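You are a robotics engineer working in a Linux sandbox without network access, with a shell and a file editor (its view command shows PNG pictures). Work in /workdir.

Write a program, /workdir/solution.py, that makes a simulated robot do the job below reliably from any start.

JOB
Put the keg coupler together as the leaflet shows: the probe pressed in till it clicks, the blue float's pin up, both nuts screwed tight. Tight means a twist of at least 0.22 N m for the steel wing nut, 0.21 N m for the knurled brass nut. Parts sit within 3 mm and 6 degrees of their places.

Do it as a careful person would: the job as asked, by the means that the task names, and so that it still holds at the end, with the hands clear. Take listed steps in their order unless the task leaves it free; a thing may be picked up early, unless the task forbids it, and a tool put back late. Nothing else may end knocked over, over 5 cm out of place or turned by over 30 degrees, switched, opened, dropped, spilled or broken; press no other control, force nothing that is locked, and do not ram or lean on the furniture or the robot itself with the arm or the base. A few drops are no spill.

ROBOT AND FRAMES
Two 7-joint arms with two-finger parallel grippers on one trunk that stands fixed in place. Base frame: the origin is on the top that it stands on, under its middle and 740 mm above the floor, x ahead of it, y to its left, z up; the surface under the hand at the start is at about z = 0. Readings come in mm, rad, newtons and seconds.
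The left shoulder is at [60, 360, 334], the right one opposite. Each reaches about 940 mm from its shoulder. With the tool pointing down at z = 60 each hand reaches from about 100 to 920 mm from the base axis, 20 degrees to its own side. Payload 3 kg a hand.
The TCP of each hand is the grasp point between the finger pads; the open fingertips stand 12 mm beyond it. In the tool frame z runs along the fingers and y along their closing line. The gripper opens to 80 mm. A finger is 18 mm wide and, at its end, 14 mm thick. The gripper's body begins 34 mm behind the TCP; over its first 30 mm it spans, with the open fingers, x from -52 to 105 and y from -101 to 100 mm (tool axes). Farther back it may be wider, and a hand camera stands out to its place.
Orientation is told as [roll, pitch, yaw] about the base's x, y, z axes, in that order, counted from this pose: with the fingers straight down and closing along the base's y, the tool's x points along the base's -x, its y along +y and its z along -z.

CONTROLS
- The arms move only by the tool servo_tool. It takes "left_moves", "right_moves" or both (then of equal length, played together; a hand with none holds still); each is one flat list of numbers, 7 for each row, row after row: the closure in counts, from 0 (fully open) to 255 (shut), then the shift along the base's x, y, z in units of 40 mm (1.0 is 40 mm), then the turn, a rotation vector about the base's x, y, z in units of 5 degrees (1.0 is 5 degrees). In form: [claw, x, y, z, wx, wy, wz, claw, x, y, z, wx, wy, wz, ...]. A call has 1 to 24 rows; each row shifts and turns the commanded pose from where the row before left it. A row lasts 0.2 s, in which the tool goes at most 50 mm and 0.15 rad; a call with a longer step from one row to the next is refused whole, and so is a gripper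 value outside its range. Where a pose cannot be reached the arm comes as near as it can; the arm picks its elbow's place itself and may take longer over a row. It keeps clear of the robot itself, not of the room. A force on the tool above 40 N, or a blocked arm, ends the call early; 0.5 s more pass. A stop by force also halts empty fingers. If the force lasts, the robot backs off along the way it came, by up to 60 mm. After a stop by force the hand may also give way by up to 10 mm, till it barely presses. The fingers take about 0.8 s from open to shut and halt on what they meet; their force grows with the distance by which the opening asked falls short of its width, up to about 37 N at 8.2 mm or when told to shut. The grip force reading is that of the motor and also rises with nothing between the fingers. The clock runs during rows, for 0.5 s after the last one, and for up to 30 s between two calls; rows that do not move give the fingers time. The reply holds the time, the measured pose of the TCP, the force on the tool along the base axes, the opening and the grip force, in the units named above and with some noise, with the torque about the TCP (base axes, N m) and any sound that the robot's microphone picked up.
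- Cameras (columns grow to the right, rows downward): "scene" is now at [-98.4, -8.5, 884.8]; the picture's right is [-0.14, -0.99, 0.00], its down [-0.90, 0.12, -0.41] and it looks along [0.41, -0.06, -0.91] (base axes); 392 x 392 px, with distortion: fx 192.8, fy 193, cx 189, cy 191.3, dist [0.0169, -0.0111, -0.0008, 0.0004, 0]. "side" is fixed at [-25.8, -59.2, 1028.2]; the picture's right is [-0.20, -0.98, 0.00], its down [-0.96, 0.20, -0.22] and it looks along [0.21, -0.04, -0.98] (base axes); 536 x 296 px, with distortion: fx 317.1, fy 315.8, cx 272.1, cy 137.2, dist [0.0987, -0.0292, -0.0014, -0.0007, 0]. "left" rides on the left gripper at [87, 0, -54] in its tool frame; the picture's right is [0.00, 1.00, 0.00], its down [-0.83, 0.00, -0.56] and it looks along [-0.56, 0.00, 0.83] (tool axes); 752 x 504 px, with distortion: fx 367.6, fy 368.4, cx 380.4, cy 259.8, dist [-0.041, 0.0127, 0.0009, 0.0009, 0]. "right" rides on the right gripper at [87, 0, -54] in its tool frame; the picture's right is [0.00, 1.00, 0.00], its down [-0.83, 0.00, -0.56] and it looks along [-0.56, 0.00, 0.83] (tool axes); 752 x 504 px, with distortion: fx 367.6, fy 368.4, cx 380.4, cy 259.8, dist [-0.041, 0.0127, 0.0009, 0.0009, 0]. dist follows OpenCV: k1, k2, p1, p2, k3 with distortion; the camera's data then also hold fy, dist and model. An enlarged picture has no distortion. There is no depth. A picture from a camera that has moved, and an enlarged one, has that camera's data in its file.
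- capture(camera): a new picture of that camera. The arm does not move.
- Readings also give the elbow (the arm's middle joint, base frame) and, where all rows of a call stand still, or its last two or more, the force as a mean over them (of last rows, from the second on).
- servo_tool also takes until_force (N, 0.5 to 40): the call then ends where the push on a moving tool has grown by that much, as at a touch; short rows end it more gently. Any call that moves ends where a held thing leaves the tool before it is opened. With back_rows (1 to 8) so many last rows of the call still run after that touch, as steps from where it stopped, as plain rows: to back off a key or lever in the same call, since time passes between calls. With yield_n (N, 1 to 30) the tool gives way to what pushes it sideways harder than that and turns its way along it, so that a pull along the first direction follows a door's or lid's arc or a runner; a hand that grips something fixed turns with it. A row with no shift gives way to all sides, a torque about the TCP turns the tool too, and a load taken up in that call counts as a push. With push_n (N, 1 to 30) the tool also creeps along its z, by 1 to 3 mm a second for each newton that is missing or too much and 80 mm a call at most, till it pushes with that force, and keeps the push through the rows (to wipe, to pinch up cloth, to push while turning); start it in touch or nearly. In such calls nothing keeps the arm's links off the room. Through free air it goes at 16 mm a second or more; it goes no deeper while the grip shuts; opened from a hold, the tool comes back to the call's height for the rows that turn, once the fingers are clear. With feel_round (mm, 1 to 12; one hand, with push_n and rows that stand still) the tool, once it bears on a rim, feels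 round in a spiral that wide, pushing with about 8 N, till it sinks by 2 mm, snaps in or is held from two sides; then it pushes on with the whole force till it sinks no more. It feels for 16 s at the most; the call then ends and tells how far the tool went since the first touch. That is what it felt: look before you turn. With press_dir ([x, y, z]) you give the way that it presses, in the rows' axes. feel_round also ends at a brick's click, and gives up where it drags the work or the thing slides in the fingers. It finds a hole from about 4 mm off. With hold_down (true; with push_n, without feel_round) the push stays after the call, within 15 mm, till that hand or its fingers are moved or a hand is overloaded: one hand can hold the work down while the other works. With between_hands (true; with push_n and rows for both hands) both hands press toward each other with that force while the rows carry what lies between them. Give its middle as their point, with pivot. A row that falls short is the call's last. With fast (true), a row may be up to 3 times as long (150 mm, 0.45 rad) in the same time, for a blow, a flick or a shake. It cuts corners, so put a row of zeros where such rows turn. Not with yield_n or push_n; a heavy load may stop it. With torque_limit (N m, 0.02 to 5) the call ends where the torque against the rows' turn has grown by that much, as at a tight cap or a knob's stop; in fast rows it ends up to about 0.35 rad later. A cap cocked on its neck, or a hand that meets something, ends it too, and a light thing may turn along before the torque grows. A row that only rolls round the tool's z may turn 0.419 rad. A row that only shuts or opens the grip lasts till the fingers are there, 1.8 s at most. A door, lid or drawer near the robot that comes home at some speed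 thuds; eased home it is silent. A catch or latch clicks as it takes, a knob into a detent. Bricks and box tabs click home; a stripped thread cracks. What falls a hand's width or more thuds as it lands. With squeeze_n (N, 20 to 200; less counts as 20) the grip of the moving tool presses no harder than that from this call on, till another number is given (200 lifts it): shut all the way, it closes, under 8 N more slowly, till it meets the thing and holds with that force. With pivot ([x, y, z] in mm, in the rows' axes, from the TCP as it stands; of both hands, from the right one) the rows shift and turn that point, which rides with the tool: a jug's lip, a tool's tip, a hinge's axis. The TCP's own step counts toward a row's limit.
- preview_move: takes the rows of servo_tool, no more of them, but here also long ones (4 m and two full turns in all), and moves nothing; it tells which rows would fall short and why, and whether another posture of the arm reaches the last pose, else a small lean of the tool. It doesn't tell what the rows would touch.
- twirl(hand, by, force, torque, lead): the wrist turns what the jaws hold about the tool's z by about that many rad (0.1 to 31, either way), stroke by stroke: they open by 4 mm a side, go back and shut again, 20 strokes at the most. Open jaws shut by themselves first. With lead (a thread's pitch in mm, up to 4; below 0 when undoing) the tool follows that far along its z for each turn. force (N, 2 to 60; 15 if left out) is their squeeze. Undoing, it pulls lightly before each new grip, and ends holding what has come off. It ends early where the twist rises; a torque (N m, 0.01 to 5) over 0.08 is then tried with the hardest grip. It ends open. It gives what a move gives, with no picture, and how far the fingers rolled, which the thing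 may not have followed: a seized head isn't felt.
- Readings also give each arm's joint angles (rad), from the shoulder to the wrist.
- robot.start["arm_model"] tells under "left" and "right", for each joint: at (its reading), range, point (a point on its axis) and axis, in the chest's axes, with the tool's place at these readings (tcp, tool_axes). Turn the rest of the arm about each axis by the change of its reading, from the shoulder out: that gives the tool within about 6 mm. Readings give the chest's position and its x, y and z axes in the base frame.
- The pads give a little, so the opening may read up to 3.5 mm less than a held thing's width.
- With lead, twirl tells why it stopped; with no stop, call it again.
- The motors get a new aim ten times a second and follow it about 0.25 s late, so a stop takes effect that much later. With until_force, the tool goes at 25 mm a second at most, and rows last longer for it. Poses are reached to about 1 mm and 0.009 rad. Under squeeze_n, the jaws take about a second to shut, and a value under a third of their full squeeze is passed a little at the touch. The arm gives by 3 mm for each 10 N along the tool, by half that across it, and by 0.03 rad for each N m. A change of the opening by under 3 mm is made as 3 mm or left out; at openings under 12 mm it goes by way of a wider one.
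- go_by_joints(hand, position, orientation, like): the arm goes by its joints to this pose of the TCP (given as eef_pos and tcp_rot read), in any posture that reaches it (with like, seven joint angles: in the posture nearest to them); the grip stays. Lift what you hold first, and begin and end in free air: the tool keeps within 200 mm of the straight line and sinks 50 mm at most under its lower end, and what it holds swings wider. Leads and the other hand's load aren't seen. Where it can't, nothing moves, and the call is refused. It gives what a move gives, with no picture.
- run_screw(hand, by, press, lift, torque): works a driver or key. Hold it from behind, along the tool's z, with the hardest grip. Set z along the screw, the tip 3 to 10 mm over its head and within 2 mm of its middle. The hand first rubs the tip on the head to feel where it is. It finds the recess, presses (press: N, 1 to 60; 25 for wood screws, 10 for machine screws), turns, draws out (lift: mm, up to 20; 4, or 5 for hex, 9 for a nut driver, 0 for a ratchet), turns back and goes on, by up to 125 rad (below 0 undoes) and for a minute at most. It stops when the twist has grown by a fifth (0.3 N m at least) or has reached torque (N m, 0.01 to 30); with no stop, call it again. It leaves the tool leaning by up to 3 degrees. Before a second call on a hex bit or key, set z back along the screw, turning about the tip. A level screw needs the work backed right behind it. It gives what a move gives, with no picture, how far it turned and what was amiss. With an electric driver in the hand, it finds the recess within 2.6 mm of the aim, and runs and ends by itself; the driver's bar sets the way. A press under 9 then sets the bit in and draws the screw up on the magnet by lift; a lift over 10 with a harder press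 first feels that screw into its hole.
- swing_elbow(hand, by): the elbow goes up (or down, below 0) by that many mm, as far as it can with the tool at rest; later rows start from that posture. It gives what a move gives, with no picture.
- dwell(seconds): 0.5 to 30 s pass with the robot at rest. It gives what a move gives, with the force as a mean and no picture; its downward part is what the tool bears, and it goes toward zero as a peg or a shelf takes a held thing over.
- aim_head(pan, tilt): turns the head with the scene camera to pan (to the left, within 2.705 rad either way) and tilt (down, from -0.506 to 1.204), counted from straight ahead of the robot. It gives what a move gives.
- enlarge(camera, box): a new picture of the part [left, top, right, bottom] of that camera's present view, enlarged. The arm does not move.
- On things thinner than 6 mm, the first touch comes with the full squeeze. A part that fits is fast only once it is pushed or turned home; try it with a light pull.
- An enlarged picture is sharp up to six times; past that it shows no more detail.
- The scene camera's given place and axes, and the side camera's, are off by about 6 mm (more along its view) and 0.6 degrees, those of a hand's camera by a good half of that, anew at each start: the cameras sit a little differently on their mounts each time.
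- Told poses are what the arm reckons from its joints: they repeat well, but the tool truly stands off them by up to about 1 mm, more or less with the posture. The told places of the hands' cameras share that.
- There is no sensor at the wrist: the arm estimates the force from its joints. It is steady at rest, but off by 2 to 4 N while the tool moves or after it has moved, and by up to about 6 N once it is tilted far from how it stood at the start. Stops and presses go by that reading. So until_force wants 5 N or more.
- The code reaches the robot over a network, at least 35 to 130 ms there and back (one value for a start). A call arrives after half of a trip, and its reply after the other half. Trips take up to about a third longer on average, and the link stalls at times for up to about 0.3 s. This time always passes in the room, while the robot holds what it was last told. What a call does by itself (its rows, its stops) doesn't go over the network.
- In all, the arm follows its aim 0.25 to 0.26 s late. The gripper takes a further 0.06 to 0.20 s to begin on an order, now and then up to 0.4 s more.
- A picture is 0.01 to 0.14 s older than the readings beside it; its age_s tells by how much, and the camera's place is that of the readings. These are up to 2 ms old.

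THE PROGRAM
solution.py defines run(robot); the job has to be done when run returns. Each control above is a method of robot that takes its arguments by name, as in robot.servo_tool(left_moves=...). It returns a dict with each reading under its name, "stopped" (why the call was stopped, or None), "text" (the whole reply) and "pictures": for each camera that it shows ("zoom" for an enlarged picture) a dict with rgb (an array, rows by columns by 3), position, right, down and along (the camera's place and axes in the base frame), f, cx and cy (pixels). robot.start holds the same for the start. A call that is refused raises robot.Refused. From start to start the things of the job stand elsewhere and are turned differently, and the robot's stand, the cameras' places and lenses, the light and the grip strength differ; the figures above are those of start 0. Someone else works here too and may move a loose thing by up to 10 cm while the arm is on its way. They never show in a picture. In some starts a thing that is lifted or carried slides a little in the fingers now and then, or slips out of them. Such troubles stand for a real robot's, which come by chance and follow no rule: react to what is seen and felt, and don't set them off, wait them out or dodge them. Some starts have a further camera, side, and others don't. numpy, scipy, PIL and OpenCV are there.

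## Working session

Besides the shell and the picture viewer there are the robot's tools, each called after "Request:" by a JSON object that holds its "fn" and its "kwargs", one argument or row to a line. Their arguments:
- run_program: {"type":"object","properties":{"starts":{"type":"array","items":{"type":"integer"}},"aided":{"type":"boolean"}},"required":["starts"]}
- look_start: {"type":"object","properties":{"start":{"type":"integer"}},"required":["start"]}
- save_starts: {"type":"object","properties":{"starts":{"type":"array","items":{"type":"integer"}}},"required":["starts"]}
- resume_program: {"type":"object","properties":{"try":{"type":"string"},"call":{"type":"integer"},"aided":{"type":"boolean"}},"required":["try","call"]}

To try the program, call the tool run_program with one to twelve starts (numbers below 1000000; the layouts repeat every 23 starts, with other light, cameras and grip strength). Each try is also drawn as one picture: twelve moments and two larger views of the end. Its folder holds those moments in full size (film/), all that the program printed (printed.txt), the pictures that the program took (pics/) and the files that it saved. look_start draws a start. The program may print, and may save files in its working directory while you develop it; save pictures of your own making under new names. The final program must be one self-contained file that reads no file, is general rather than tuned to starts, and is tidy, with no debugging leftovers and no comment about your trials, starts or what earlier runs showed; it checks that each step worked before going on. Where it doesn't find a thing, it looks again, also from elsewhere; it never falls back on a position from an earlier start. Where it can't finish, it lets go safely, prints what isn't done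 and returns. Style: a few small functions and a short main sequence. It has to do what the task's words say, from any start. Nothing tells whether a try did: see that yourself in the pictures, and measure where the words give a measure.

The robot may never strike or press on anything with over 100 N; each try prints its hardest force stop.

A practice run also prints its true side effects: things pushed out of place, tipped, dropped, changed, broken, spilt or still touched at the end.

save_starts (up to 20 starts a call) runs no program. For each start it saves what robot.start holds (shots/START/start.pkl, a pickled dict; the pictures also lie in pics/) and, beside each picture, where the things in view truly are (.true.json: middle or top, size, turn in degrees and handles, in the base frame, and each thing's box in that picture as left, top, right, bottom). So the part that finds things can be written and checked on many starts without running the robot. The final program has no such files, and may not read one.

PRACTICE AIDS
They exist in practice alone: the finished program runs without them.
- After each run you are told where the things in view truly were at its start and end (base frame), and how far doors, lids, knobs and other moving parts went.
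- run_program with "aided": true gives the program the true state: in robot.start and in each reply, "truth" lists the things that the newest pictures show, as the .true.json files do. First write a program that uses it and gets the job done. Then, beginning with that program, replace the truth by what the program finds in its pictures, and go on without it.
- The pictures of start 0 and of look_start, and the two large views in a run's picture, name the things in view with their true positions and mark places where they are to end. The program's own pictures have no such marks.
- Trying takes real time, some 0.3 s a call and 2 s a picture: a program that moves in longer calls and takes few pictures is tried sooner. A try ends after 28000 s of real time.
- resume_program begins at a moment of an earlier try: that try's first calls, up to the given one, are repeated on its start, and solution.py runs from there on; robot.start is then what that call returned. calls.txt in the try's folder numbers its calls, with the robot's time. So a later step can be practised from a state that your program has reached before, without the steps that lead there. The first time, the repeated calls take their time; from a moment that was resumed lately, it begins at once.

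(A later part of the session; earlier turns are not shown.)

View /tmp/m1.png

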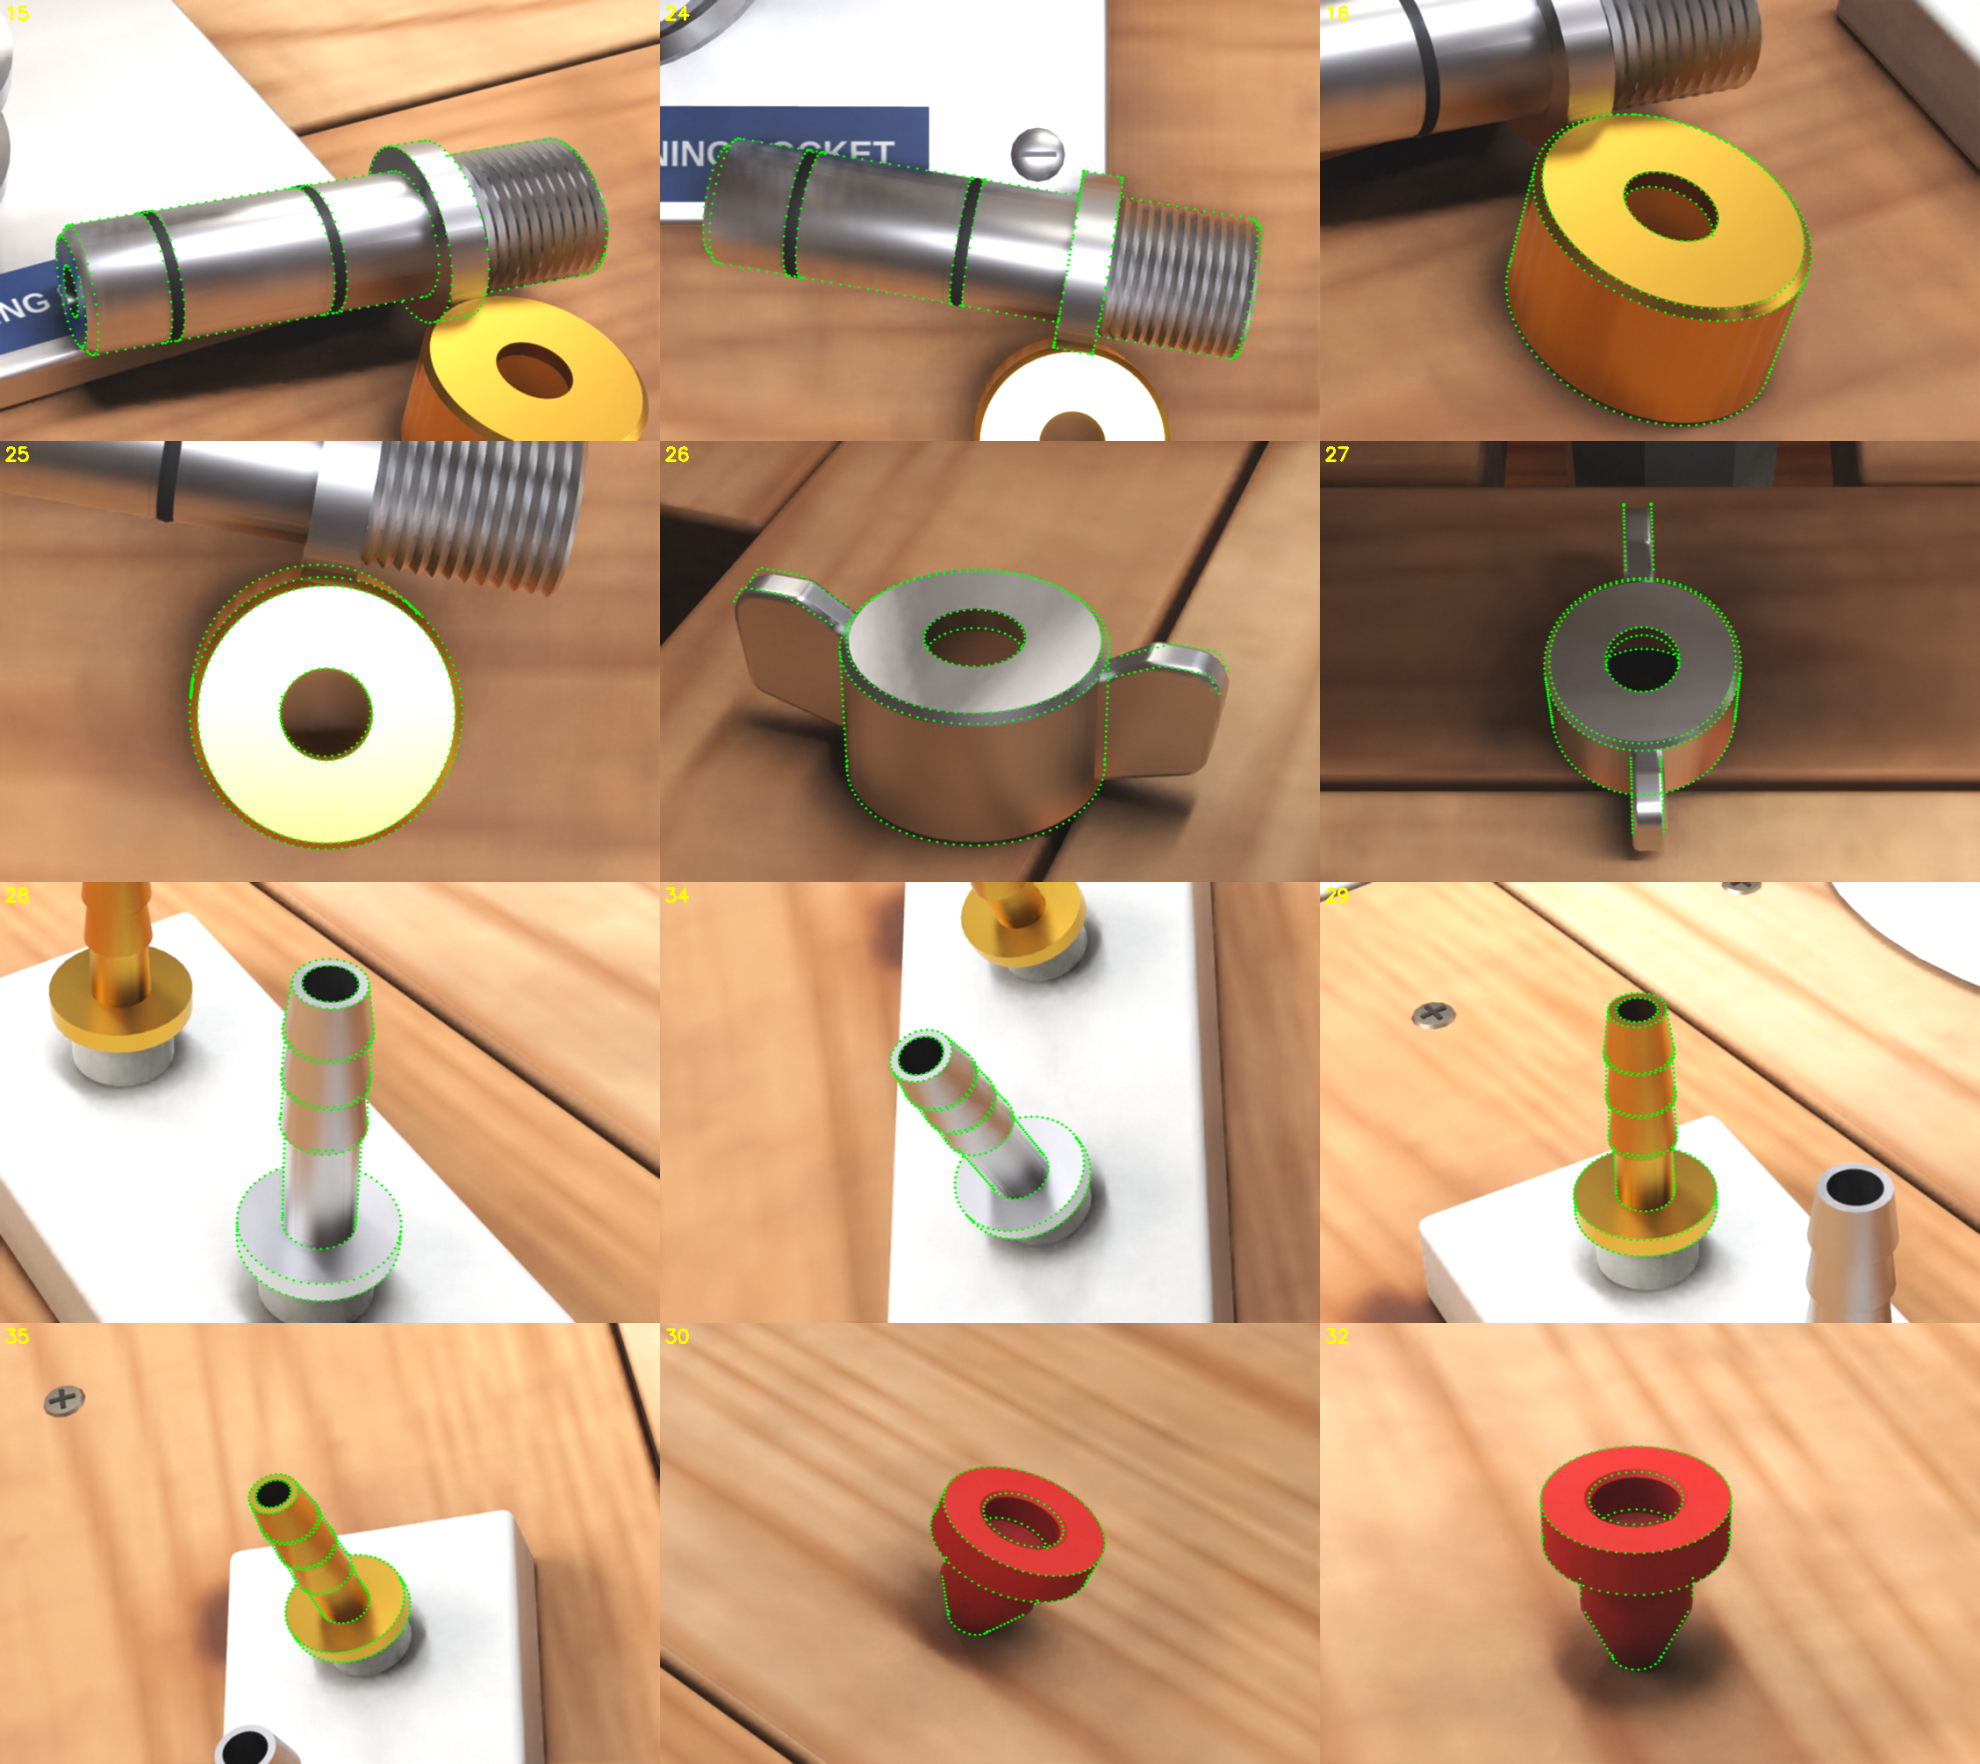

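```bash
cd /workdir; ls dev data runs | head -100; cat dev/p1.py dev/p2.py
```

```text
data:
0.pkl
1.pkl
10.pkl
11.pkl
12.pkl
13.pkl
14.pkl
15.pkl
16.pkl
17.pkl
18.pkl
19.pkl
2.pkl
20.pkl
21.pkl
22.pkl
3.pkl
4.pkl
5.pkl
6.pkl
7.pkl
8.pkl
9.pkl
fing.pkl
poses.pkl

dev:
ba.py
ba2.py
base.py
fing.py
lib0.py
meas.py
meas2.py
meas3.py
mkdata.py
mont.py
p1.py
p2.py
p2b.py
p3.py
t1.py
x_survey.py

runs:
002_start1
004_start0
005_start0
006_start0
007_start0
008_start0
008_start9
009_start1
009_start10
009_start11
009_start12
009_start2
009_start3
009_start4
009_start5
009_start6
009_start7
009_start8
010_start13
010_start14
010_start15
010_start16
010_start17
010_start18
010_start19
010_start20
010_start21
010_start22
"""Assembles the keg coupler as its leaflet shows.

The hand cameras are calibrated on the table's grain and the fingers, every part is found by
fitting its outline to pictures, and every move is checked against a model of the surroundings.
Lengths are in mm. A pose is a 4 x 4 matrix; a part's own z runs from its foot to its top.
"""
import cv2
import numpy as np
from scipy.spatial.transform import Rotation

UP = np.array([0.0, 0.0, 1.0])
RANDOM = np.random.default_rng(0)


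class Trouble(Exception):
    """A step did not go as planned."""


# ---------------------------------------------------------------- geometry

def unit(v):
    return v / (np.linalg.norm(v, axis=-1, keepdims=True) + 1e-12)


def pose(position=(0, 0, 0), rotation=np.eye(3)):
    T = np.eye(4)
    T[:3, :3], T[:3, 3] = rotation, position
    return T


def turn(axis, degrees):
    return Rotation.from_rotvec(np.radians(degrees) * unit(np.asarray(axis, float))).as_matrix()


def apply(T, points):
    return np.asarray(points, float) @ T[:3, :3].T + T[:3, 3]


def shifted(T, shift):
    return pose(T[:3, 3] + shift, T[:3, :3])


def pointing(yaw, pitch=0.0):
    """Tool orientation: fingers down, pitched about their closing line, turned about the vertical."""
    return turn(UP, yaw) @ turn([0, 1, 0], pitch) @ np.diag([-1.0, 1.0, -1.0])


def spokes(angles):
    return np.c_[np.cos(angles), np.sin(angles), 0 * angles]


def dotted(a, b, step):
    count = int(np.linalg.norm(b - a) / step) + 1
    return a + (b - a) * (np.arange(count)[:, None] + 0.5) / count


def corners(low_high):
    return np.stack(np.meshgrid(*np.transpose(low_high)), -1).reshape(-1, 3)


def column(a, b, radius, step=15):
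    """Balls (x, y, z, radius) along a line."""
    count = int(np.linalg.norm(np.subtract(b, a)) / step) + 2
    return np.c_[np.linspace(a, b, count), np.full(count, radius)]



# ---------------------------------------------------------------- seeing

def edge_map(image):
    """Each pixel's edge as a vector at twice the edge's angle, and its strength."""
    gx, gy = (cv2.Scharr(image, -1, dx, 1 - dx) / 32 for dx in (1, 0))
    xx, yy, xy = (cv2.transform(a * b, np.full((1, 3), 1 / 3)) for a, b in ((gx, gx), (gy, gy), (gx, gy)))
    strength = np.sqrt(xx + yy) + 1e-6
    return np.dstack([(xx - yy) / strength, 2 * xy / strength]), strength


def likeness(logs, colour):
    """How near log colours come to a colour: red over green, green over blue, and a tolerance."""
    red, green, blue = np.moveaxis(logs, -1, 0)
    return np.exp(((red - green - colour[0]) ** 2 + (green - blue - colour[1]) ** 2) / (-2 * colour[2] ** 2))


class View:
    """A picture with its camera and its edges; what lies behind the covers (boxes' corners) is left out."""

    def __init__(self, picture, camera, covers=()):
        K = np.array([[picture["f"], 0, picture["cx"]], [0, picture.get("fy", picture["f"]), picture["cy"]], [0, 0, 1]])
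        rgb = cv2.undistort(picture["rgb"], K, np.array(picture.get("dist", [0] * 5), float))
        self.eye, self.matrix = camera[:3, 3], K @ np.linalg.inv(camera)[:3]
        self.logs = cv2.GaussianBlur(np.log(rgb.astype(np.float32) + 20), (0, 0), 0.7)
        self.edges, strength = edge_map(self.logs)
        self.faint = 1.5 * np.median(strength) + 0.004
        self.open = np.pad(np.ones(np.subtract(strength.shape, 10), np.float32), 5)
        for corners in covers:
            cv2.fillConvexPoly(self.open, cv2.convexHull(np.int32(self.project(corners))), 0)

    def project(self, points):
        scaled = points @ self.matrix[:, :3].T + self.matrix[:, 3]
        return scaled[..., :2] / np.maximum(scaled[..., 2:], 1)

    def sample(self, image, points):
        return cv2.remap(image, self.project(points).astype(np.float32), None, cv2.INTER_LINEAR)

    def shows(self, points):
        return self.sample(self.open, points[None])[0] > 0.5

    def nearest_edges(self, points, tangents, reach):
        """For points on lines: the direction across, how far along it an edge lies, and how clear that is."""
        normals, pixels = unit(np.cross(tangents, points - self.eye)), self.project(points)
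        tx, ty = unit(self.project(points + tangents / 10) - pixels).T
        size = 0.1 / (np.abs(((self.project(points + normals / 10) - pixels) * np.c_[-ty, tx]).sum(1)) + 1e-6)
        spread = max(reach / np.median(size), 1.0)
        steps = np.arange(-int(2 * spread) - 2, int(2 * spread) + 3)
        edges = self.sample(self.edges, points[:, None] + np.outer(size, steps)[..., None] * normals[:, None])
        profile = (edges * np.c_[ty * ty - tx * tx, -2 * tx * ty][:, None]).sum(2)
        before, here, after = profile[:, :-2], profile[:, 1:-1], profile[:, 2:]
        clear = (here > np.maximum(np.maximum(before, after), 0)) * here ** 2 / (here ** 2 + self.faint ** 2)
        place = steps[1:-1] + np.clip((after - before) / (4 * here - 2 * before - 2 * after + 1e-9), -1, 1)
        clear *= np.exp(-(place / spread) ** 2 / 2)
        best = np.arange(len(points)), (clear * np.abs(here) ** 0.2).argmax(1)
        return normals, place[best] * size, clear[best]


class Shape:
    """A turned body, given by its profile of (radius, height) points, with further rings and lines on it."""

    def __init__(self, profile=((0, 0), (0, 1)), rings=(), lines=(), colour=None, core=None, step=0.8):
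        profile, self.colour, self.round = np.array(profile, float), colour, not len(lines)
        self.radius, self.length = profile.max(0)
        inside = np.zeros((int(self.length * 10) + 20, int(self.radius * 10) + 10), np.uint8)
        cv2.fillPoly(inside, [np.int32(np.round(profile * 10) + [0, 10])], 1)
        self.inside = cv2.erode(inside, np.ones((5, 5))) > 0
        sides = np.diff(profile, axis=0)
        bends = (unit(sides) * np.roll(unit(sides), 1, axis=0)).sum(1) < 0.9
        edges = []
        for radius, height in [*profile[:-1][bends & (profile[:-1, 0] > 0)], *rings]:
            out = spokes(np.linspace(0, 2 * np.pi, 8 + int(5 * radius / step), endpoint=False))
            edges.append(np.stack([out * radius + height * UP, np.cross(UP, out)], 1))
        for line in lines:
            for a, b in zip(np.array(line[:-1], float), np.array(line[1:], float)):
                edges.append([[point, unit(b - a)] for point in dotted(a, b, step)])
        self.edges = np.concatenate(edges)
        self.flanks = np.array([[*point, side[0] / side[1]] for corner, side in zip(profile, sides)
                                if side[1] > 0.5 and corner[0] > 0
                                for point in dotted(corner, corner + side, step)]).reshape(-1, 3)
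        if core is None and colour:
            z, r = RANDOM.permutation(np.argwhere(self.inside))[:40].T / 10
            core = spokes(np.arange(40) * 2.4) * r[:, None] + np.outer(z - 1, UP)
        self.core = core

    def middle(self, T):
        return apply(T, self.length / 2 * UP)

    def outline(self, T, eye):
        """The points and directions of the edges that an eye sees of this shape at pose T."""
        eye, (r, z, slope), edges = (eye - T[:3, 3]) @ T[:3, :3], self.flanks.T, [self.edges]
        cosine = (r + slope * (eye[2] - z)) / (np.hypot(*eye[:2]) + 1e-6)
        for side in (-1, 1):
            out = spokes(np.arctan2(eye[1], eye[0]) + side * np.arccos(np.clip(cosine, -1, 1)))
            limb = np.stack([out * r[:, None] + np.outer(z, UP), unit(out * slope[:, None] + UP)], 1)
            edges.append(limb[np.abs(cosine) < 1])
        points, tangents = np.concatenate(edges).transpose(1, 0, 2)
        ways = np.arange(0.7, self.length + 2 * self.radius, 0.7 + self.length / 50)
        rays = points[:, None] + unit(eye - points)[:, None] * ways[:, None]
        rows = np.clip(rays[..., 2] * 10 + 10.5, 0, len(self.inside) - 1).astype(int)
        columns = np.minimum(np.hypot(rays[..., 0], rays[..., 1]) * 10 + 0.5, self.inside.shape[1] - 1).astype(int)
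        seen = ~self.inside[rows, columns].any(1)
        return apply(T, points[seen]), tangents[seen] @ T[:3, :3].T

    def painted(self, T, views):
        """How much of the shape at pose T shows its colour."""
        core = apply(T, self.core)
        marks = [likeness(view.sample(view.logs, core[None])[0], self.colour)[view.shows(core)] for view in views]
        return np.concatenate([[0], *marks]).mean()


def fit(shape, T, views, freedom, reach=1.5):
    """Moves the pose till the outline lies on the views' edges; also tells which share of it then does.

    Each row of freedom is a shift and a turn about the shape's middle by which the pose may be off.
    """
    freedom, moved, share = np.array(freedom, float), np.zeros(len(freedom)), 0.0
    for reach in np.geomspace(reach, 0.1, 9):
        middle, found = shape.middle(T), [np.zeros((0, 8))]
        for view in views:
            points, tangents = shape.outline(T, view.eye)
            shown = view.shows(points)
            if shown.any():
                normals, offsets, clear = view.nearest_edges(points[shown], tangents[shown], reach)
                found.append(np.c_[normals, np.cross(points[shown] - middle, normals), offsets, clear])
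        found = np.vstack(found)
        if len(found) < 12:
            return T, 0.0
        J, offsets, clear, step = found[:, :6] @ freedom.T, found[:, 6], found[:, 7], 0 * moved
        noise = np.median(np.abs(offsets[clear >= np.median(clear)])) + 0.03
        for scale in (3, 1.5, 1):
            weights = clear / ((scale * noise) ** 2 + (offsets - J @ step) ** 2) / 10
            step = np.linalg.solve((J.T * weights) @ J + np.eye(len(step)), (J.T * weights) @ offsets - moved)
        moved, (shift, spin), share = moved + step, (step @ freedom).reshape(2, 3), clear.sum() / (len(clear) + 10)
        T = pose(middle + shift, Rotation.from_rotvec(spin).as_matrix()) @ shifted(T, -middle)
    return T, share


class Overview:
    """Several views laid over each other as seen from above, level by level."""

    def __init__(self, views, low, high, step=1.5):
        self.views, self.low, self.step, self.levels = views, low, step, {}
        self.grid = np.dstack(np.meshgrid(*(np.arange(a, b, step) for a, b in zip(low, high)), [0.0]))

    def level(self, z, colour):
        """The views' mean edges at height z, or their mean likeness to a colour."""
        if (z, colour) not in self.levels:
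            total, count = 0, 0.4
            for view in self.views:
                warp = view.matrix @ [[self.step, 0, self.low[0]], [0, self.step, self.low[1]], [0, 0, z], [0, 0, 1]]
                logs, shown = (cv2.warpPerspective(image, warp, self.grid.shape[1::-1], flags=cv2.WARP_INVERSE_MAP + 1)
                               for image in (view.logs, view.open))
                if colour:
                    marks = likeness(logs, colour)[None]
                else:
                    edges, strength = edge_map(logs)
                    marks = cv2.GaussianBlur(edges / (strength + 0.04)[..., None], (0, 0), 0.7).transpose(2, 0, 1)
                total, count = total + marks * shown, count + shown
            self.levels[z, colour] = np.ascontiguousarray(total / count)
        return self.levels[z, colour]

    def match(self, points, weights, colour=None):
        """The weighted mean of the levels at these points, for each shift of them across the table."""
        total = np.zeros(self.grid.shape[:2], np.float32)
        for (x, y, z), weight in zip(np.round(points / [self.step, self.step, 2]).astype(int), weights.tolist()):
            (rows, to_rows), (columns, to_columns) = (
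                [slice(max(d, 0), max(size + min(d, 0), 0)) for d in (shift, -shift)]
                for shift, size in zip((y, x), total.shape))
            for marks, factor in zip(self.level(2 * z, colour), weight):
                total[to_rows, to_columns] += marks[rows, columns] * factor
        return np.maximum(total, 0) / len(points)

    def guesses(self, shape, rests, count, free=True):
        """The poses at which the shape, in one of its ways to rest, best matches in outline and colour."""
        scores = []
        for T in rests:
            points, tangents = shape.outline(T, 5000 * UP)
            flat = np.flatnonzero(np.abs(tangents[:, 2]) < 0.95)
            chosen = flat[np.linspace(0, len(flat) - 1, 60).astype(int)]
            tx, ty = unit(tangents[chosen, :2]).T
            scores.append(free * (self.match(points[chosen], np.c_[ty * ty - tx * tx, -2 * tx * ty]) + 0.03))
            if shape.colour:
                ways, middle = spokes(np.arange(12) * np.pi / 6), shape.middle(T)
                rim = points[(points @ ways.T).argmax(0)] * [1, 1, 0] + 7 * ways + middle[2] * UP
                scores[-1] *= self.match(np.vstack([apply(T, shape.core[:12]), rim]),
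                                         np.repeat([[1], [-0.7]], 12, 0), shape.colour)
        scores, found, apart = np.array(scores), [], int(max(10, shape.length / 5, shape.radius) / self.step)
        for _ in range(count):
            k, y, x = np.unravel_index(scores.argmax(), scores.shape)
            found.append(shifted(rests[k], self.grid[y, x]))
            alike = [T[:3, 2] @ rests[k][:3, 2] > 0.8 for T in rests]
            scores[alike, max(y - apart, 0):y + apart + 1, max(x - apart, 0):x + apart + 1] = -1
        return found
```

```bash
cd /workdir; cat dev/p2b.py dev/p3.py dev/base.py dev/x_survey.py
```

```text
# ---------------------------------------------------------------- the things

GREY, BLUE, RED, BRASS = (0.06, 0.05, 0.14), (-0.2, -0.33, 0.19), (0.9, 0.08, 0.25), (0.25, 0.65, 0.2)


def box(x, y, z, middle=(0, 0)):
    return [(middle[0] + x * a, middle[1] + y * b, z) for a, b in ((1, 1), (-1, 1), (-1, -1), (1, -1), (1, 1))]


def circle(radius, centre):
    return spokes(np.linspace(0, 2 * np.pi, 25)) * radius + centre


def finger_covers(width):
    pad = corners([[-9, width / 2, -6.5], [9, width / 2 + 14.5, 11]])
    shank = np.vstack([corners([[-10, 8, -8], [10, 15, -6]]), corners([[-11, 22, -34], [11, 32, -34]])]) + [0, width / 2, 0]
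    return [part * [1, side, 1] for part in (pad, shank) for side in (1, -1)]


FINGER_EDGES = np.array([
    [[7, 0.5, 10.3], [7, 7.8, 10.52]], [[8.85, 9.49, 4], [8.85, 9.47, -6]], [[9.05, 14.22, 4], [8.95, 14.37, -6]],
    [[9.27, 17.15, -9.23], [10.4, 24.41, -21.76]], [[7.7, 8.04, -6.65], [-7.8, 8.04, -6.65]],
    [[-9.11, 8.85, -7.95], [-9.6, 12.62, -14.55]], [[-9, 0.42, -5.93], [-9, 7.21, -6.12]],
    [[-8.67, 0.02, -1.5], [-8.7, 0.08, -6]]])
PROBE = Shape([(0, 8), (4, 8), (4, 0), (8.5, 0), (10, 1.5), (10, 56), (14, 56), (14, 62), (11, 62), (11, 83.2),
               (10.2, 84), (6.2, 84), (6.2, 60), (0, 60)], [(10.1, z) for z in (13, 15, 39, 41)], colour=GREY, step=1.5)
FLOAT = Shape([(0, 0), (4.2, 0), (5.6, 1.5), (5.6, 20), (3.2, 23), (3.2, 26), (0, 26)], colour=BLUE)
SEAL = Shape([(4.5, 0), (9.2, 0), (9.2, 5), (4.5, 5), (4.5, 0)], colour=GREY)
STEEL_TAIL = Shape([(3, 0), (4, 0), (4, 3.5), (9.8, 3.5), (9.8, 6.5), (4.4, 6.5), (4.4, 23), (5, 23), (4.6, 30), (5, 30),
                    (4.6, 37), (5, 37), (4.1, 44), (3, 44), (3, 0)], colour=GREY)
WING_NUT = Shape([(11.5, 0), (15, 0), (15, 16.7), (14.2, 17.5), (5.6, 17.5), (5.6, 15), (11.5, 15), (11.5, 0)],
                 lines=[[(16 * a, 2.2 * b, 17), (22 * a, 2.2 * b, 20), (27 * a, 2.2 * b, 20), (28.5 * a, 2.2 * b, 17.5)]
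                        for a in (1, -1) for b in (1, -1)], colour=GREY)
VALVE = Shape([(0, 0), (2.6, 0), (5.8, 7.5), (5.8, 15), (9.5, 15), (9.5, 20), (4.7, 20), (4.5, 15.5), (0, 15.5)], colour=RED)
BRASS_TAIL = Shape([(2.6, 0), (4, 0), (4, 3.5), (9.8, 3.5), (9.8, 6.5), (4, 6.5), (4, 16.5), (4.6, 16.5), (4.2, 23.5),
                    (4.6, 23.5), (4.2, 30.5), (4.6, 30.5), (3.7, 37.5), (2.6, 37.5), (2.6, 0)], colour=BRASS)
BRASS_NUT = Shape([(11.5, 0), (15.5, 0), (15.5, 18.6), (14.6, 19.5), (5.2, 19.5), (5.2, 17), (11.5, 17), (11.5, 0)], colour=BRASS)
COUPLER = Shape([(0, 8), (30, 8), (30, 30), (19, 40), (19, 94.8), (17.8, 96), (11.6, 96), (10.5, 95), (10.5, 60), (0, 60)],
                lines=[box(58, 80, 8, (0, -4)), circle(10.2, (0, -60, 90)), circle(6.8, (0, -60, 90))], colour=GREY,
                core=np.array(box(45, 65, 8)[:4] * 3), step=2)
HOLDER = Shape(lines=[box(75, 25, 14)], colour=GREY, core=np.array(box(60, 16, 14)[:4] + box(35, 16, 14)[:4] + box(10, 16, 14)[:4]), step=2)
POST = Shape([(0, 0), (21, 0), (21, 300), (0, 300)], lines=[box(34, 35, 0)], step=4)
LEAFLET = Shape(lines=[[(-96, -210, 1), (-96, 210, 1), (0, 210, 265), (0, -210, 265), (-96, -210, 1)]], step=5)

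# ---------------------------------------------------------------- arms

CAMERA_MOUNT = pose([87, 0, -54], np.array([[0, 1, 0], [-0.8267, 0, -0.5626], [-0.5626, 0, 0.8267]]).T)
HAND_BOXES = np.array([                       # low and high corners in the tool frame
    [[-21, -103, -135], [21, 103, -34]],      # body
    [[-52, -17, -85], [-21, 17, -45]],        # box on its back
    [[70, -16, -84], [108, 16, -47]],         # camera
    [[21, -6, -100], [70, 6, -72]],           # camera arm
    [[-45, -45, -290], [45, 45, -98]],        # wrist
    [[-25, -92, -175], [25, 92, -135]]], float)
FINGER_BOXES = np.array([[[-9, -1, -12], [9, 16, 9.5]], [[-6.5, -1, 9], [6.5, 16, 12]],
                         [[-11, 4, -34], [11, 27, -12]]], float)
MAST = np.vstack([column([0, 0, 70], [-170, 0, 850], 25, 25), column([-70, 0, 20], [0, 0, 20], 60, 35),
                  *[column([-30, y, 75], [58, y, 75], 22) for y in (-12, 12)]])
SIDE_WALL, BACK_WALL = 520, 700


def hand_boxes(width):
    finger = FINGER_BOXES + [0, width / 2, 0]
    return np.concatenate([finger, np.sort(finger * [1, -1, 1], axis=1), HAND_BOXES])


def hand_gaps(tools, width, balls):
    """Least gap between the hand at each of these tool poses and the balls or the table."""
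    boxes = hand_boxes(width)
    middle, half = boxes.mean(1), np.ptp(boxes, axis=1) / 2
    gaps = []
    for T in tools:
        local = (balls[:, :3] - T[:3, 3]) @ T[:3, :3]
        near = np.linalg.norm(local + [0, 0, 130], axis=1) - balls[:, 3] < 240
        outside = np.maximum(np.abs(local[near, None] - middle) - half, 0)
        gap = np.linalg.norm(outside, axis=2) - balls[near, 3:]
        table = T[2, 3] + middle @ T[2, :3] - half @ np.abs(T[2, :3])
        wall = SIDE_WALL - T[1, 3] - middle @ T[1, :3] - half @ np.abs(T[1, :3])
        gaps.append(min(gap.min(initial=60), wall.min(), table[6:].min(), 4 * table[:6].min() + 4))
    return np.array(gaps)


class Chain:
    """Kinematics of one arm, for many postures at once."""

    def __init__(self, model, chest):
        self.rest, self.axes = np.array(model["at"]), unit(np.array(model["axis"]))
        self.points = np.array(model["point"]) + chest
        self.low, self.high = (np.array(model["range"]) + [0.1, -0.1]).T
        axes = Rotation.from_matrix(np.array(model["tool_axes"]).T).as_matrix()
        self.tool = pose(np.array(model["tcp"]) + chest, axes)

    def forward(self, q):
        """Tool poses, and the joints' places and axes."""
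        T, points, axes = np.tile(np.eye(4), (len(q), 1, 1)), [], []
        for point, axis, angle in zip(self.points, self.axes, (q - self.rest).T):
            points.append(T[:, :3, :3] @ point + T[:, :3, 3])
            axes.append(T[:, :3, :3] @ axis)
            T[:, :3, :3] = T[:, :3, :3] @ Rotation.from_rotvec(np.outer(angle, axis)).as_matrix()
            T[:, :3, 3] = points[-1] - T[:, :3, :3] @ point
        return T @ self.tool, np.stack(points, 1), np.stack(axes, 1)

    def inverse(self, tools, q, steps=30):
        """Postures near q for these tool poses, and whether they reach them."""
        for _ in range(steps):
            T, points, axes = self.forward(q)
            spin = Rotation.from_matrix(tools[:, :3, :3] @ T[:, :3, :3].transpose(0, 2, 1)).as_rotvec()
            error = np.c_[(tools - T)[:, :3, 3] / 300, spin]
            J = np.concatenate([np.cross(axes, T[:, None, :3, 3] - points) / 300, axes], 2)
            J *= np.where((q <= self.low) | (q >= self.high), 0.3, 1.0)[..., None]
            step = (J @ np.linalg.solve(J.transpose(0, 2, 1) @ J + 0.002 * np.eye(6), error[..., None]))[..., 0]
            q = np.clip(q + step / np.maximum(1, 2 * np.abs(step).max(1, keepdims=True)), self.low, self.high)
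        return q, np.linalg.norm(error, axis=1) < 0.004

    def links(self, q):
        """Balls that cover the arm from the shoulder to the wrist."""
        _, points, axes = self.forward(q)
        shoulder, upper, elbow, wrist, hand = (points[:, j] for j in (1, 2, 3, 5, 6))
        balls = [(shoulder + (upper - shoulder) * t, 72) for t in (0.6, 1.0)]
        balls += [(elbow + axes[:, 3] * s, 65) for s in (-50, 50)]
        balls += [(elbow + (wrist - elbow) * t, 70) for t in (0.25, 0.5)]
        balls += [(elbow + (wrist - elbow) * t + axes[:, 5] * s, 52) for t in (0.75, 1.0) for s in (-65, 0, 65)]
        balls += [(hand, 50)]
        return np.stack([np.c_[centre, np.full(len(q), radius)] for centre, radius in balls], 1)

    def link_gaps(self, q, balls):
        links = self.links(q)
        gaps = [(np.linalg.norm(arm[:, None, :3] - balls[:, :3], axis=2) - arm[:, 3:] - balls[:, 3]).min()
                for arm in links]
        walls = np.minimum([BACK_WALL, SIDE_WALL] - links[..., :2], links[..., 2:3]) - links[..., 3:]
        return np.minimum(gaps, walls.min((1, 2)))


class Hand:
    """One arm with its gripper and camera."""

    def __init__(self, robot, name):
        self.robot, self.name, self.side = robot, name, 1 if name == "left" else -1
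        self.chain = Chain(robot.start["arm_model"][name], np.array(robot.start["chest position"]))
        self.foot = column([60, 360 * self.side, 0], [60, 360 * self.side, 330], 75, 55)
        self.camera_error, self.opening = np.eye(4), 80
        self.read(robot.start)

    def read(self, reply):
        angles = Rotation.from_euler("xyz", reply[self.name + "_tcp_rot"]).as_matrix()
        self.tool = pose(reply[self.name + "_eef_pos"], angles @ pointing(0))
        self.q = np.array(reply[self.name + "_joint angles"])
        self.width, self.force = reply[self.name + "_width"], np.array(reply[self.name + "_wrist_force"])
        self.reply = reply
        return reply

    def body(self):
        """The whole arm as balls, for the other arm to keep clear of."""
        hand = apply(self.tool, [[0, y, z] for y in (-70, 0, 70) for z in (-20, -90)] + [[80, 0, -65]])
        return np.vstack([self.foot, self.chain.links(self.q[None])[0], np.c_[hand, np.full(len(hand), 55)]])

    def servo(self, target=None, step=30, rests=0, **options):
        """Straight move of the tool, in rows of at most step mm, followed by rows that stand still."""
        claw, rows = 255 * (1 - self.opening / 80), []
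        if target is not None:
            shift = target[:3, 3] - self.tool[:3, 3]
            spin = Rotation.from_matrix(target[:3, :3] @ self.tool[:3, :3].T).as_rotvec(degrees=True)
            count = int(min(24 - rests, 1 + max(np.linalg.norm(shift) / step, np.linalg.norm(spin) / 7)))
            rows = [claw, *shift / 40 / count, *spin / 5 / count] * count
        rows += [claw, 0, 0, 0, 0, 0, 0] * rests
        return self.read(self.robot.servo_tool(**{self.name + "_moves": [float(v) for v in rows]}, **options))

    def postures(self, tools, balls):
        """For each tool pose the best posture and its cost, which is infinite where there is none."""
        seeds = [[self.side * a, b, self.side * c, 2.3, 0, 1.0, d] for a, b, c in
                 ((0.5, 0.2, 0), (0, 0.2, 0.7), (1.1, 0.2, -0.6), (0, -0.5, 0.8), (0.9, -0.6, 0), (0.3, -0.9, 1.2))
                 for d in (-2.2, 0.6)]
        seeds = np.array(seeds) * [self.side, 1, self.side, 1, 1, 1, 1]
        q, reached = self.chain.inverse(np.repeat(tools, len(seeds), 0), np.tile(seeds, (len(tools), 1)))
        room = np.minimum(q - self.chain.low, self.chain.high - q)
        cost = np.maximum(0.4 - room, 0).sum(1) * 3 + (q[:, [2, 4]] ** 2).sum(1) * 0.3
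        gaps = np.full(len(q), -1.0)
        if reached.any():
            gaps[reached] = self.chain.link_gaps(q[reached], balls)
        cost = np.where(gaps > 0, cost + np.maximum(40 - gaps, 0) / 20, np.inf).reshape(len(tools), -1)
        return q.reshape(len(tools), -1, 7)[np.arange(len(tools)), cost.argmin(1)], cost.min(1)

    def route(self, goal, balls):
        """Postures that lead to the goal through free air, with one detour point where needed."""
        def gap(a, b):
            q = np.linspace(a, b, 4 + int(np.abs(b - a).max() * 12))
            tools = self.chain.forward(q)[0]
            gaps = np.minimum(hand_gaps(tools, 80, np.vstack([balls, self.foot])), self.chain.link_gaps(q, balls))
            return gaps, tools[:, 2, 3]

        def free(a, b):
            gaps, heights = gap(a, b)
            return gaps.min() >= needed and heights.min() >= lowest

        ends = [gap(q, q) for q in (self.q, goal)]
        needed = min(25, *(gaps[0] - 3 for gaps, _ in ends))
        lowest = min(heights[0] - 15 for _, heights in ends)
        if free(self.q, goal):
            return [goal]
        detours = RANDOM.normal(size=(150, 7)) * np.linspace(0.15, 0.8, 150)[:, None]
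        for via in np.clip((self.q + goal) / 2 + detours, self.chain.low, self.chain.high):
            if free(via, via) and free(self.q, via) and free(via, goal):
                return [via, goal]
        raise Trouble("no free way for the %s arm" % self.name)

    def travel(self, target, goal, balls):
        """Goes by the joints to a tool pose in the given posture."""
        stops = [self.q]
        for q in self.route(goal, balls):
            stops += list(np.linspace(stops[-1], q, 2 + int(np.abs(q - stops[-1])[:6].max() / 0.9))[1:])
        tools = [*self.chain.forward(np.array(stops))[0][1:-1], target]
        for q, T in zip(stops[1:], tools):
            angles = Rotation.from_matrix(T[:3, :3] @ pointing(0).T).as_euler("xyz")
            try:
                self.read(self.robot.go_by_joints(hand=self.name, position=T[:3, 3].tolist(),
                                                  orientation=angles.tolist(), like=q.tolist()))
            except self.robot.Refused as refusal:
                raise Trouble("the %s arm cannot go there: %s" % (self.name, refusal))
            if self.reply["stopped"]:
                raise Trouble(self.reply["stopped"])
import pickle,time,sys,numpy as np
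sys.path.insert(0,'/workdir/dev')
from mont import mont
exec(''.join(open('/workdir/dev/'+f).read() for f in ('p1.py','p2.py','p2b.py','p3.py')))
np.set_printoptions(precision=2,suppress=True,linewidth=200)
def told(c):
    return pose(c['position'],Rotation.from_matrix(np.stack([c['right'],c['down'],c['along']],1)).as_matrix())
def load(s): return pickle.load(open(f'/workdir/data/{s}.pkl','rb'))
def get(d,cam,tag): return [c for c in d['log'] if c['cam']==cam and c['tag']==tag]
def draw(view,items,gain=1.0,scale=1,rot=True,text=None):
    im=np.clip((np.exp(view.logs)-20)[...,::-1]*gain,0,255).astype(np.uint8).copy()
    if scale!=1: im=cv2.resize(im,None,fx=scale,fy=scale,interpolation=cv2.INTER_CUBIC)
    for k,(sh,T) in enumerate(items):
        for u,v in (view.project(sh.outline(T,view.eye)[0])+0.5)*scale-0.5:
            cv2.circle(im,(int(u*16),int(v*16)),14,[(0,255,0),(255,0,255),(255,255,0),(0,255,255)][k%4],-1,cv2.LINE_AA,4)
    if rot: im=im[::-1,::-1].copy()
    if text: cv2.putText(im,text,(5,22),0,0.7,(0,255,255),2)
    return im

FING=pickle.load(open('/workdir/data/fing.pkl','rb'))[1]
def view_of(s,c): return View(c,c['tool']@np.linalg.inv(FING[s,c['cam']])@CAMERA_MOUNT,[apply(c['tool'],k) for k in finger_covers(c['width'])])

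import pickle
LOG=[]
def snap(h,tag,box=None):
    r=h.robot.capture(camera=h.name) if box is None else h.robot.enlarge(camera=h.name,box=box)
    c=list(r['pictures'].values())[0]
    LOG.append(dict(c,cam=h.name,tag=tag,tool=h.tool.copy(),width=h.width,q=h.q.copy(),truth=r.get('truth')))
def looking(P,yaw,pitch,d):
    C=pose(rotation=pointing(yaw,pitch))@CAMERA_MOUNT
    return pose(np.array(P)-C[:3,2]*d-C[:3,3],pointing(yaw,pitch))
FAR=np.vstack([MAST,column([540,30,0],[540,30,900],30,30)]+[column([445,y,0],[541,y,265],20,30) for y in range(-480,-20,30)])
def go(h,o,T):
    balls=np.vstack([FAR,o.body()])
    q,c=h.postures(T[None],balls)
    if not np.isfinite(c[0]): print('no posture',h.name,T[:3,3]); return False
    t=h.reply['time_s']
    try: h.travel(T,q[0],balls)
    except Trouble as e: print('trouble',e); return False
    print(h.name,np.round(h.tool[:3,3]-T[:3,3],1),np.round(h.q-q[0],2),round(h.reply['time_s']-t,1))
    h.servo(rests=1)
    return True
def run(robot):
    L,R=hands=[Hand(robot,n) for n in ('left','right')]
    for h in hands:
        x,y,z=h.tool[:3,3]
        if x>500 and y*h.side>50: h.servo(shifted(h.tool,[0,70*h.side,max(0,340-z)]))
        h.servo(pose([330,h.tool[1,3],370],pointing(0)),step=45)
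    for h,o in ((L,R),(R,L)):
        go(h,o,pose([330,170*h.side,370],pointing(0)))
    for h in hands: snap(h,'ahead')
    for h,o in ((L,R),(R,L)):
        go(h,o,looking([260,150*h.side,0],0,34,420))
    for h in hands:
        snap(h,'down'); snap(h,'fl',[20,336,271,504]); snap(h,'fr',[490,336,741,504])
    go(R,L,pose([300,-360,480],pointing(60)))
    for h,o in ((L,R),(R,L)):
        s=h.side
        for T in (looking([310,-40*s,0],-180*s,34,430),looking([300,-60*s,0],-90*s,0,380),looking([330,100*s,0],20*s,8,350)):
            if go(h,o,T): snap(h,'cal')
        h.opening=24; h.servo(rests=5); snap(h,'fm',[255,336,506,504]); h.opening=80; h.servo(rests=5)
        go(h,o,pose([300,360*s,480],pointing(-60*s)))
    pickle.dump(LOG,open('log.pkl','wb'))
```

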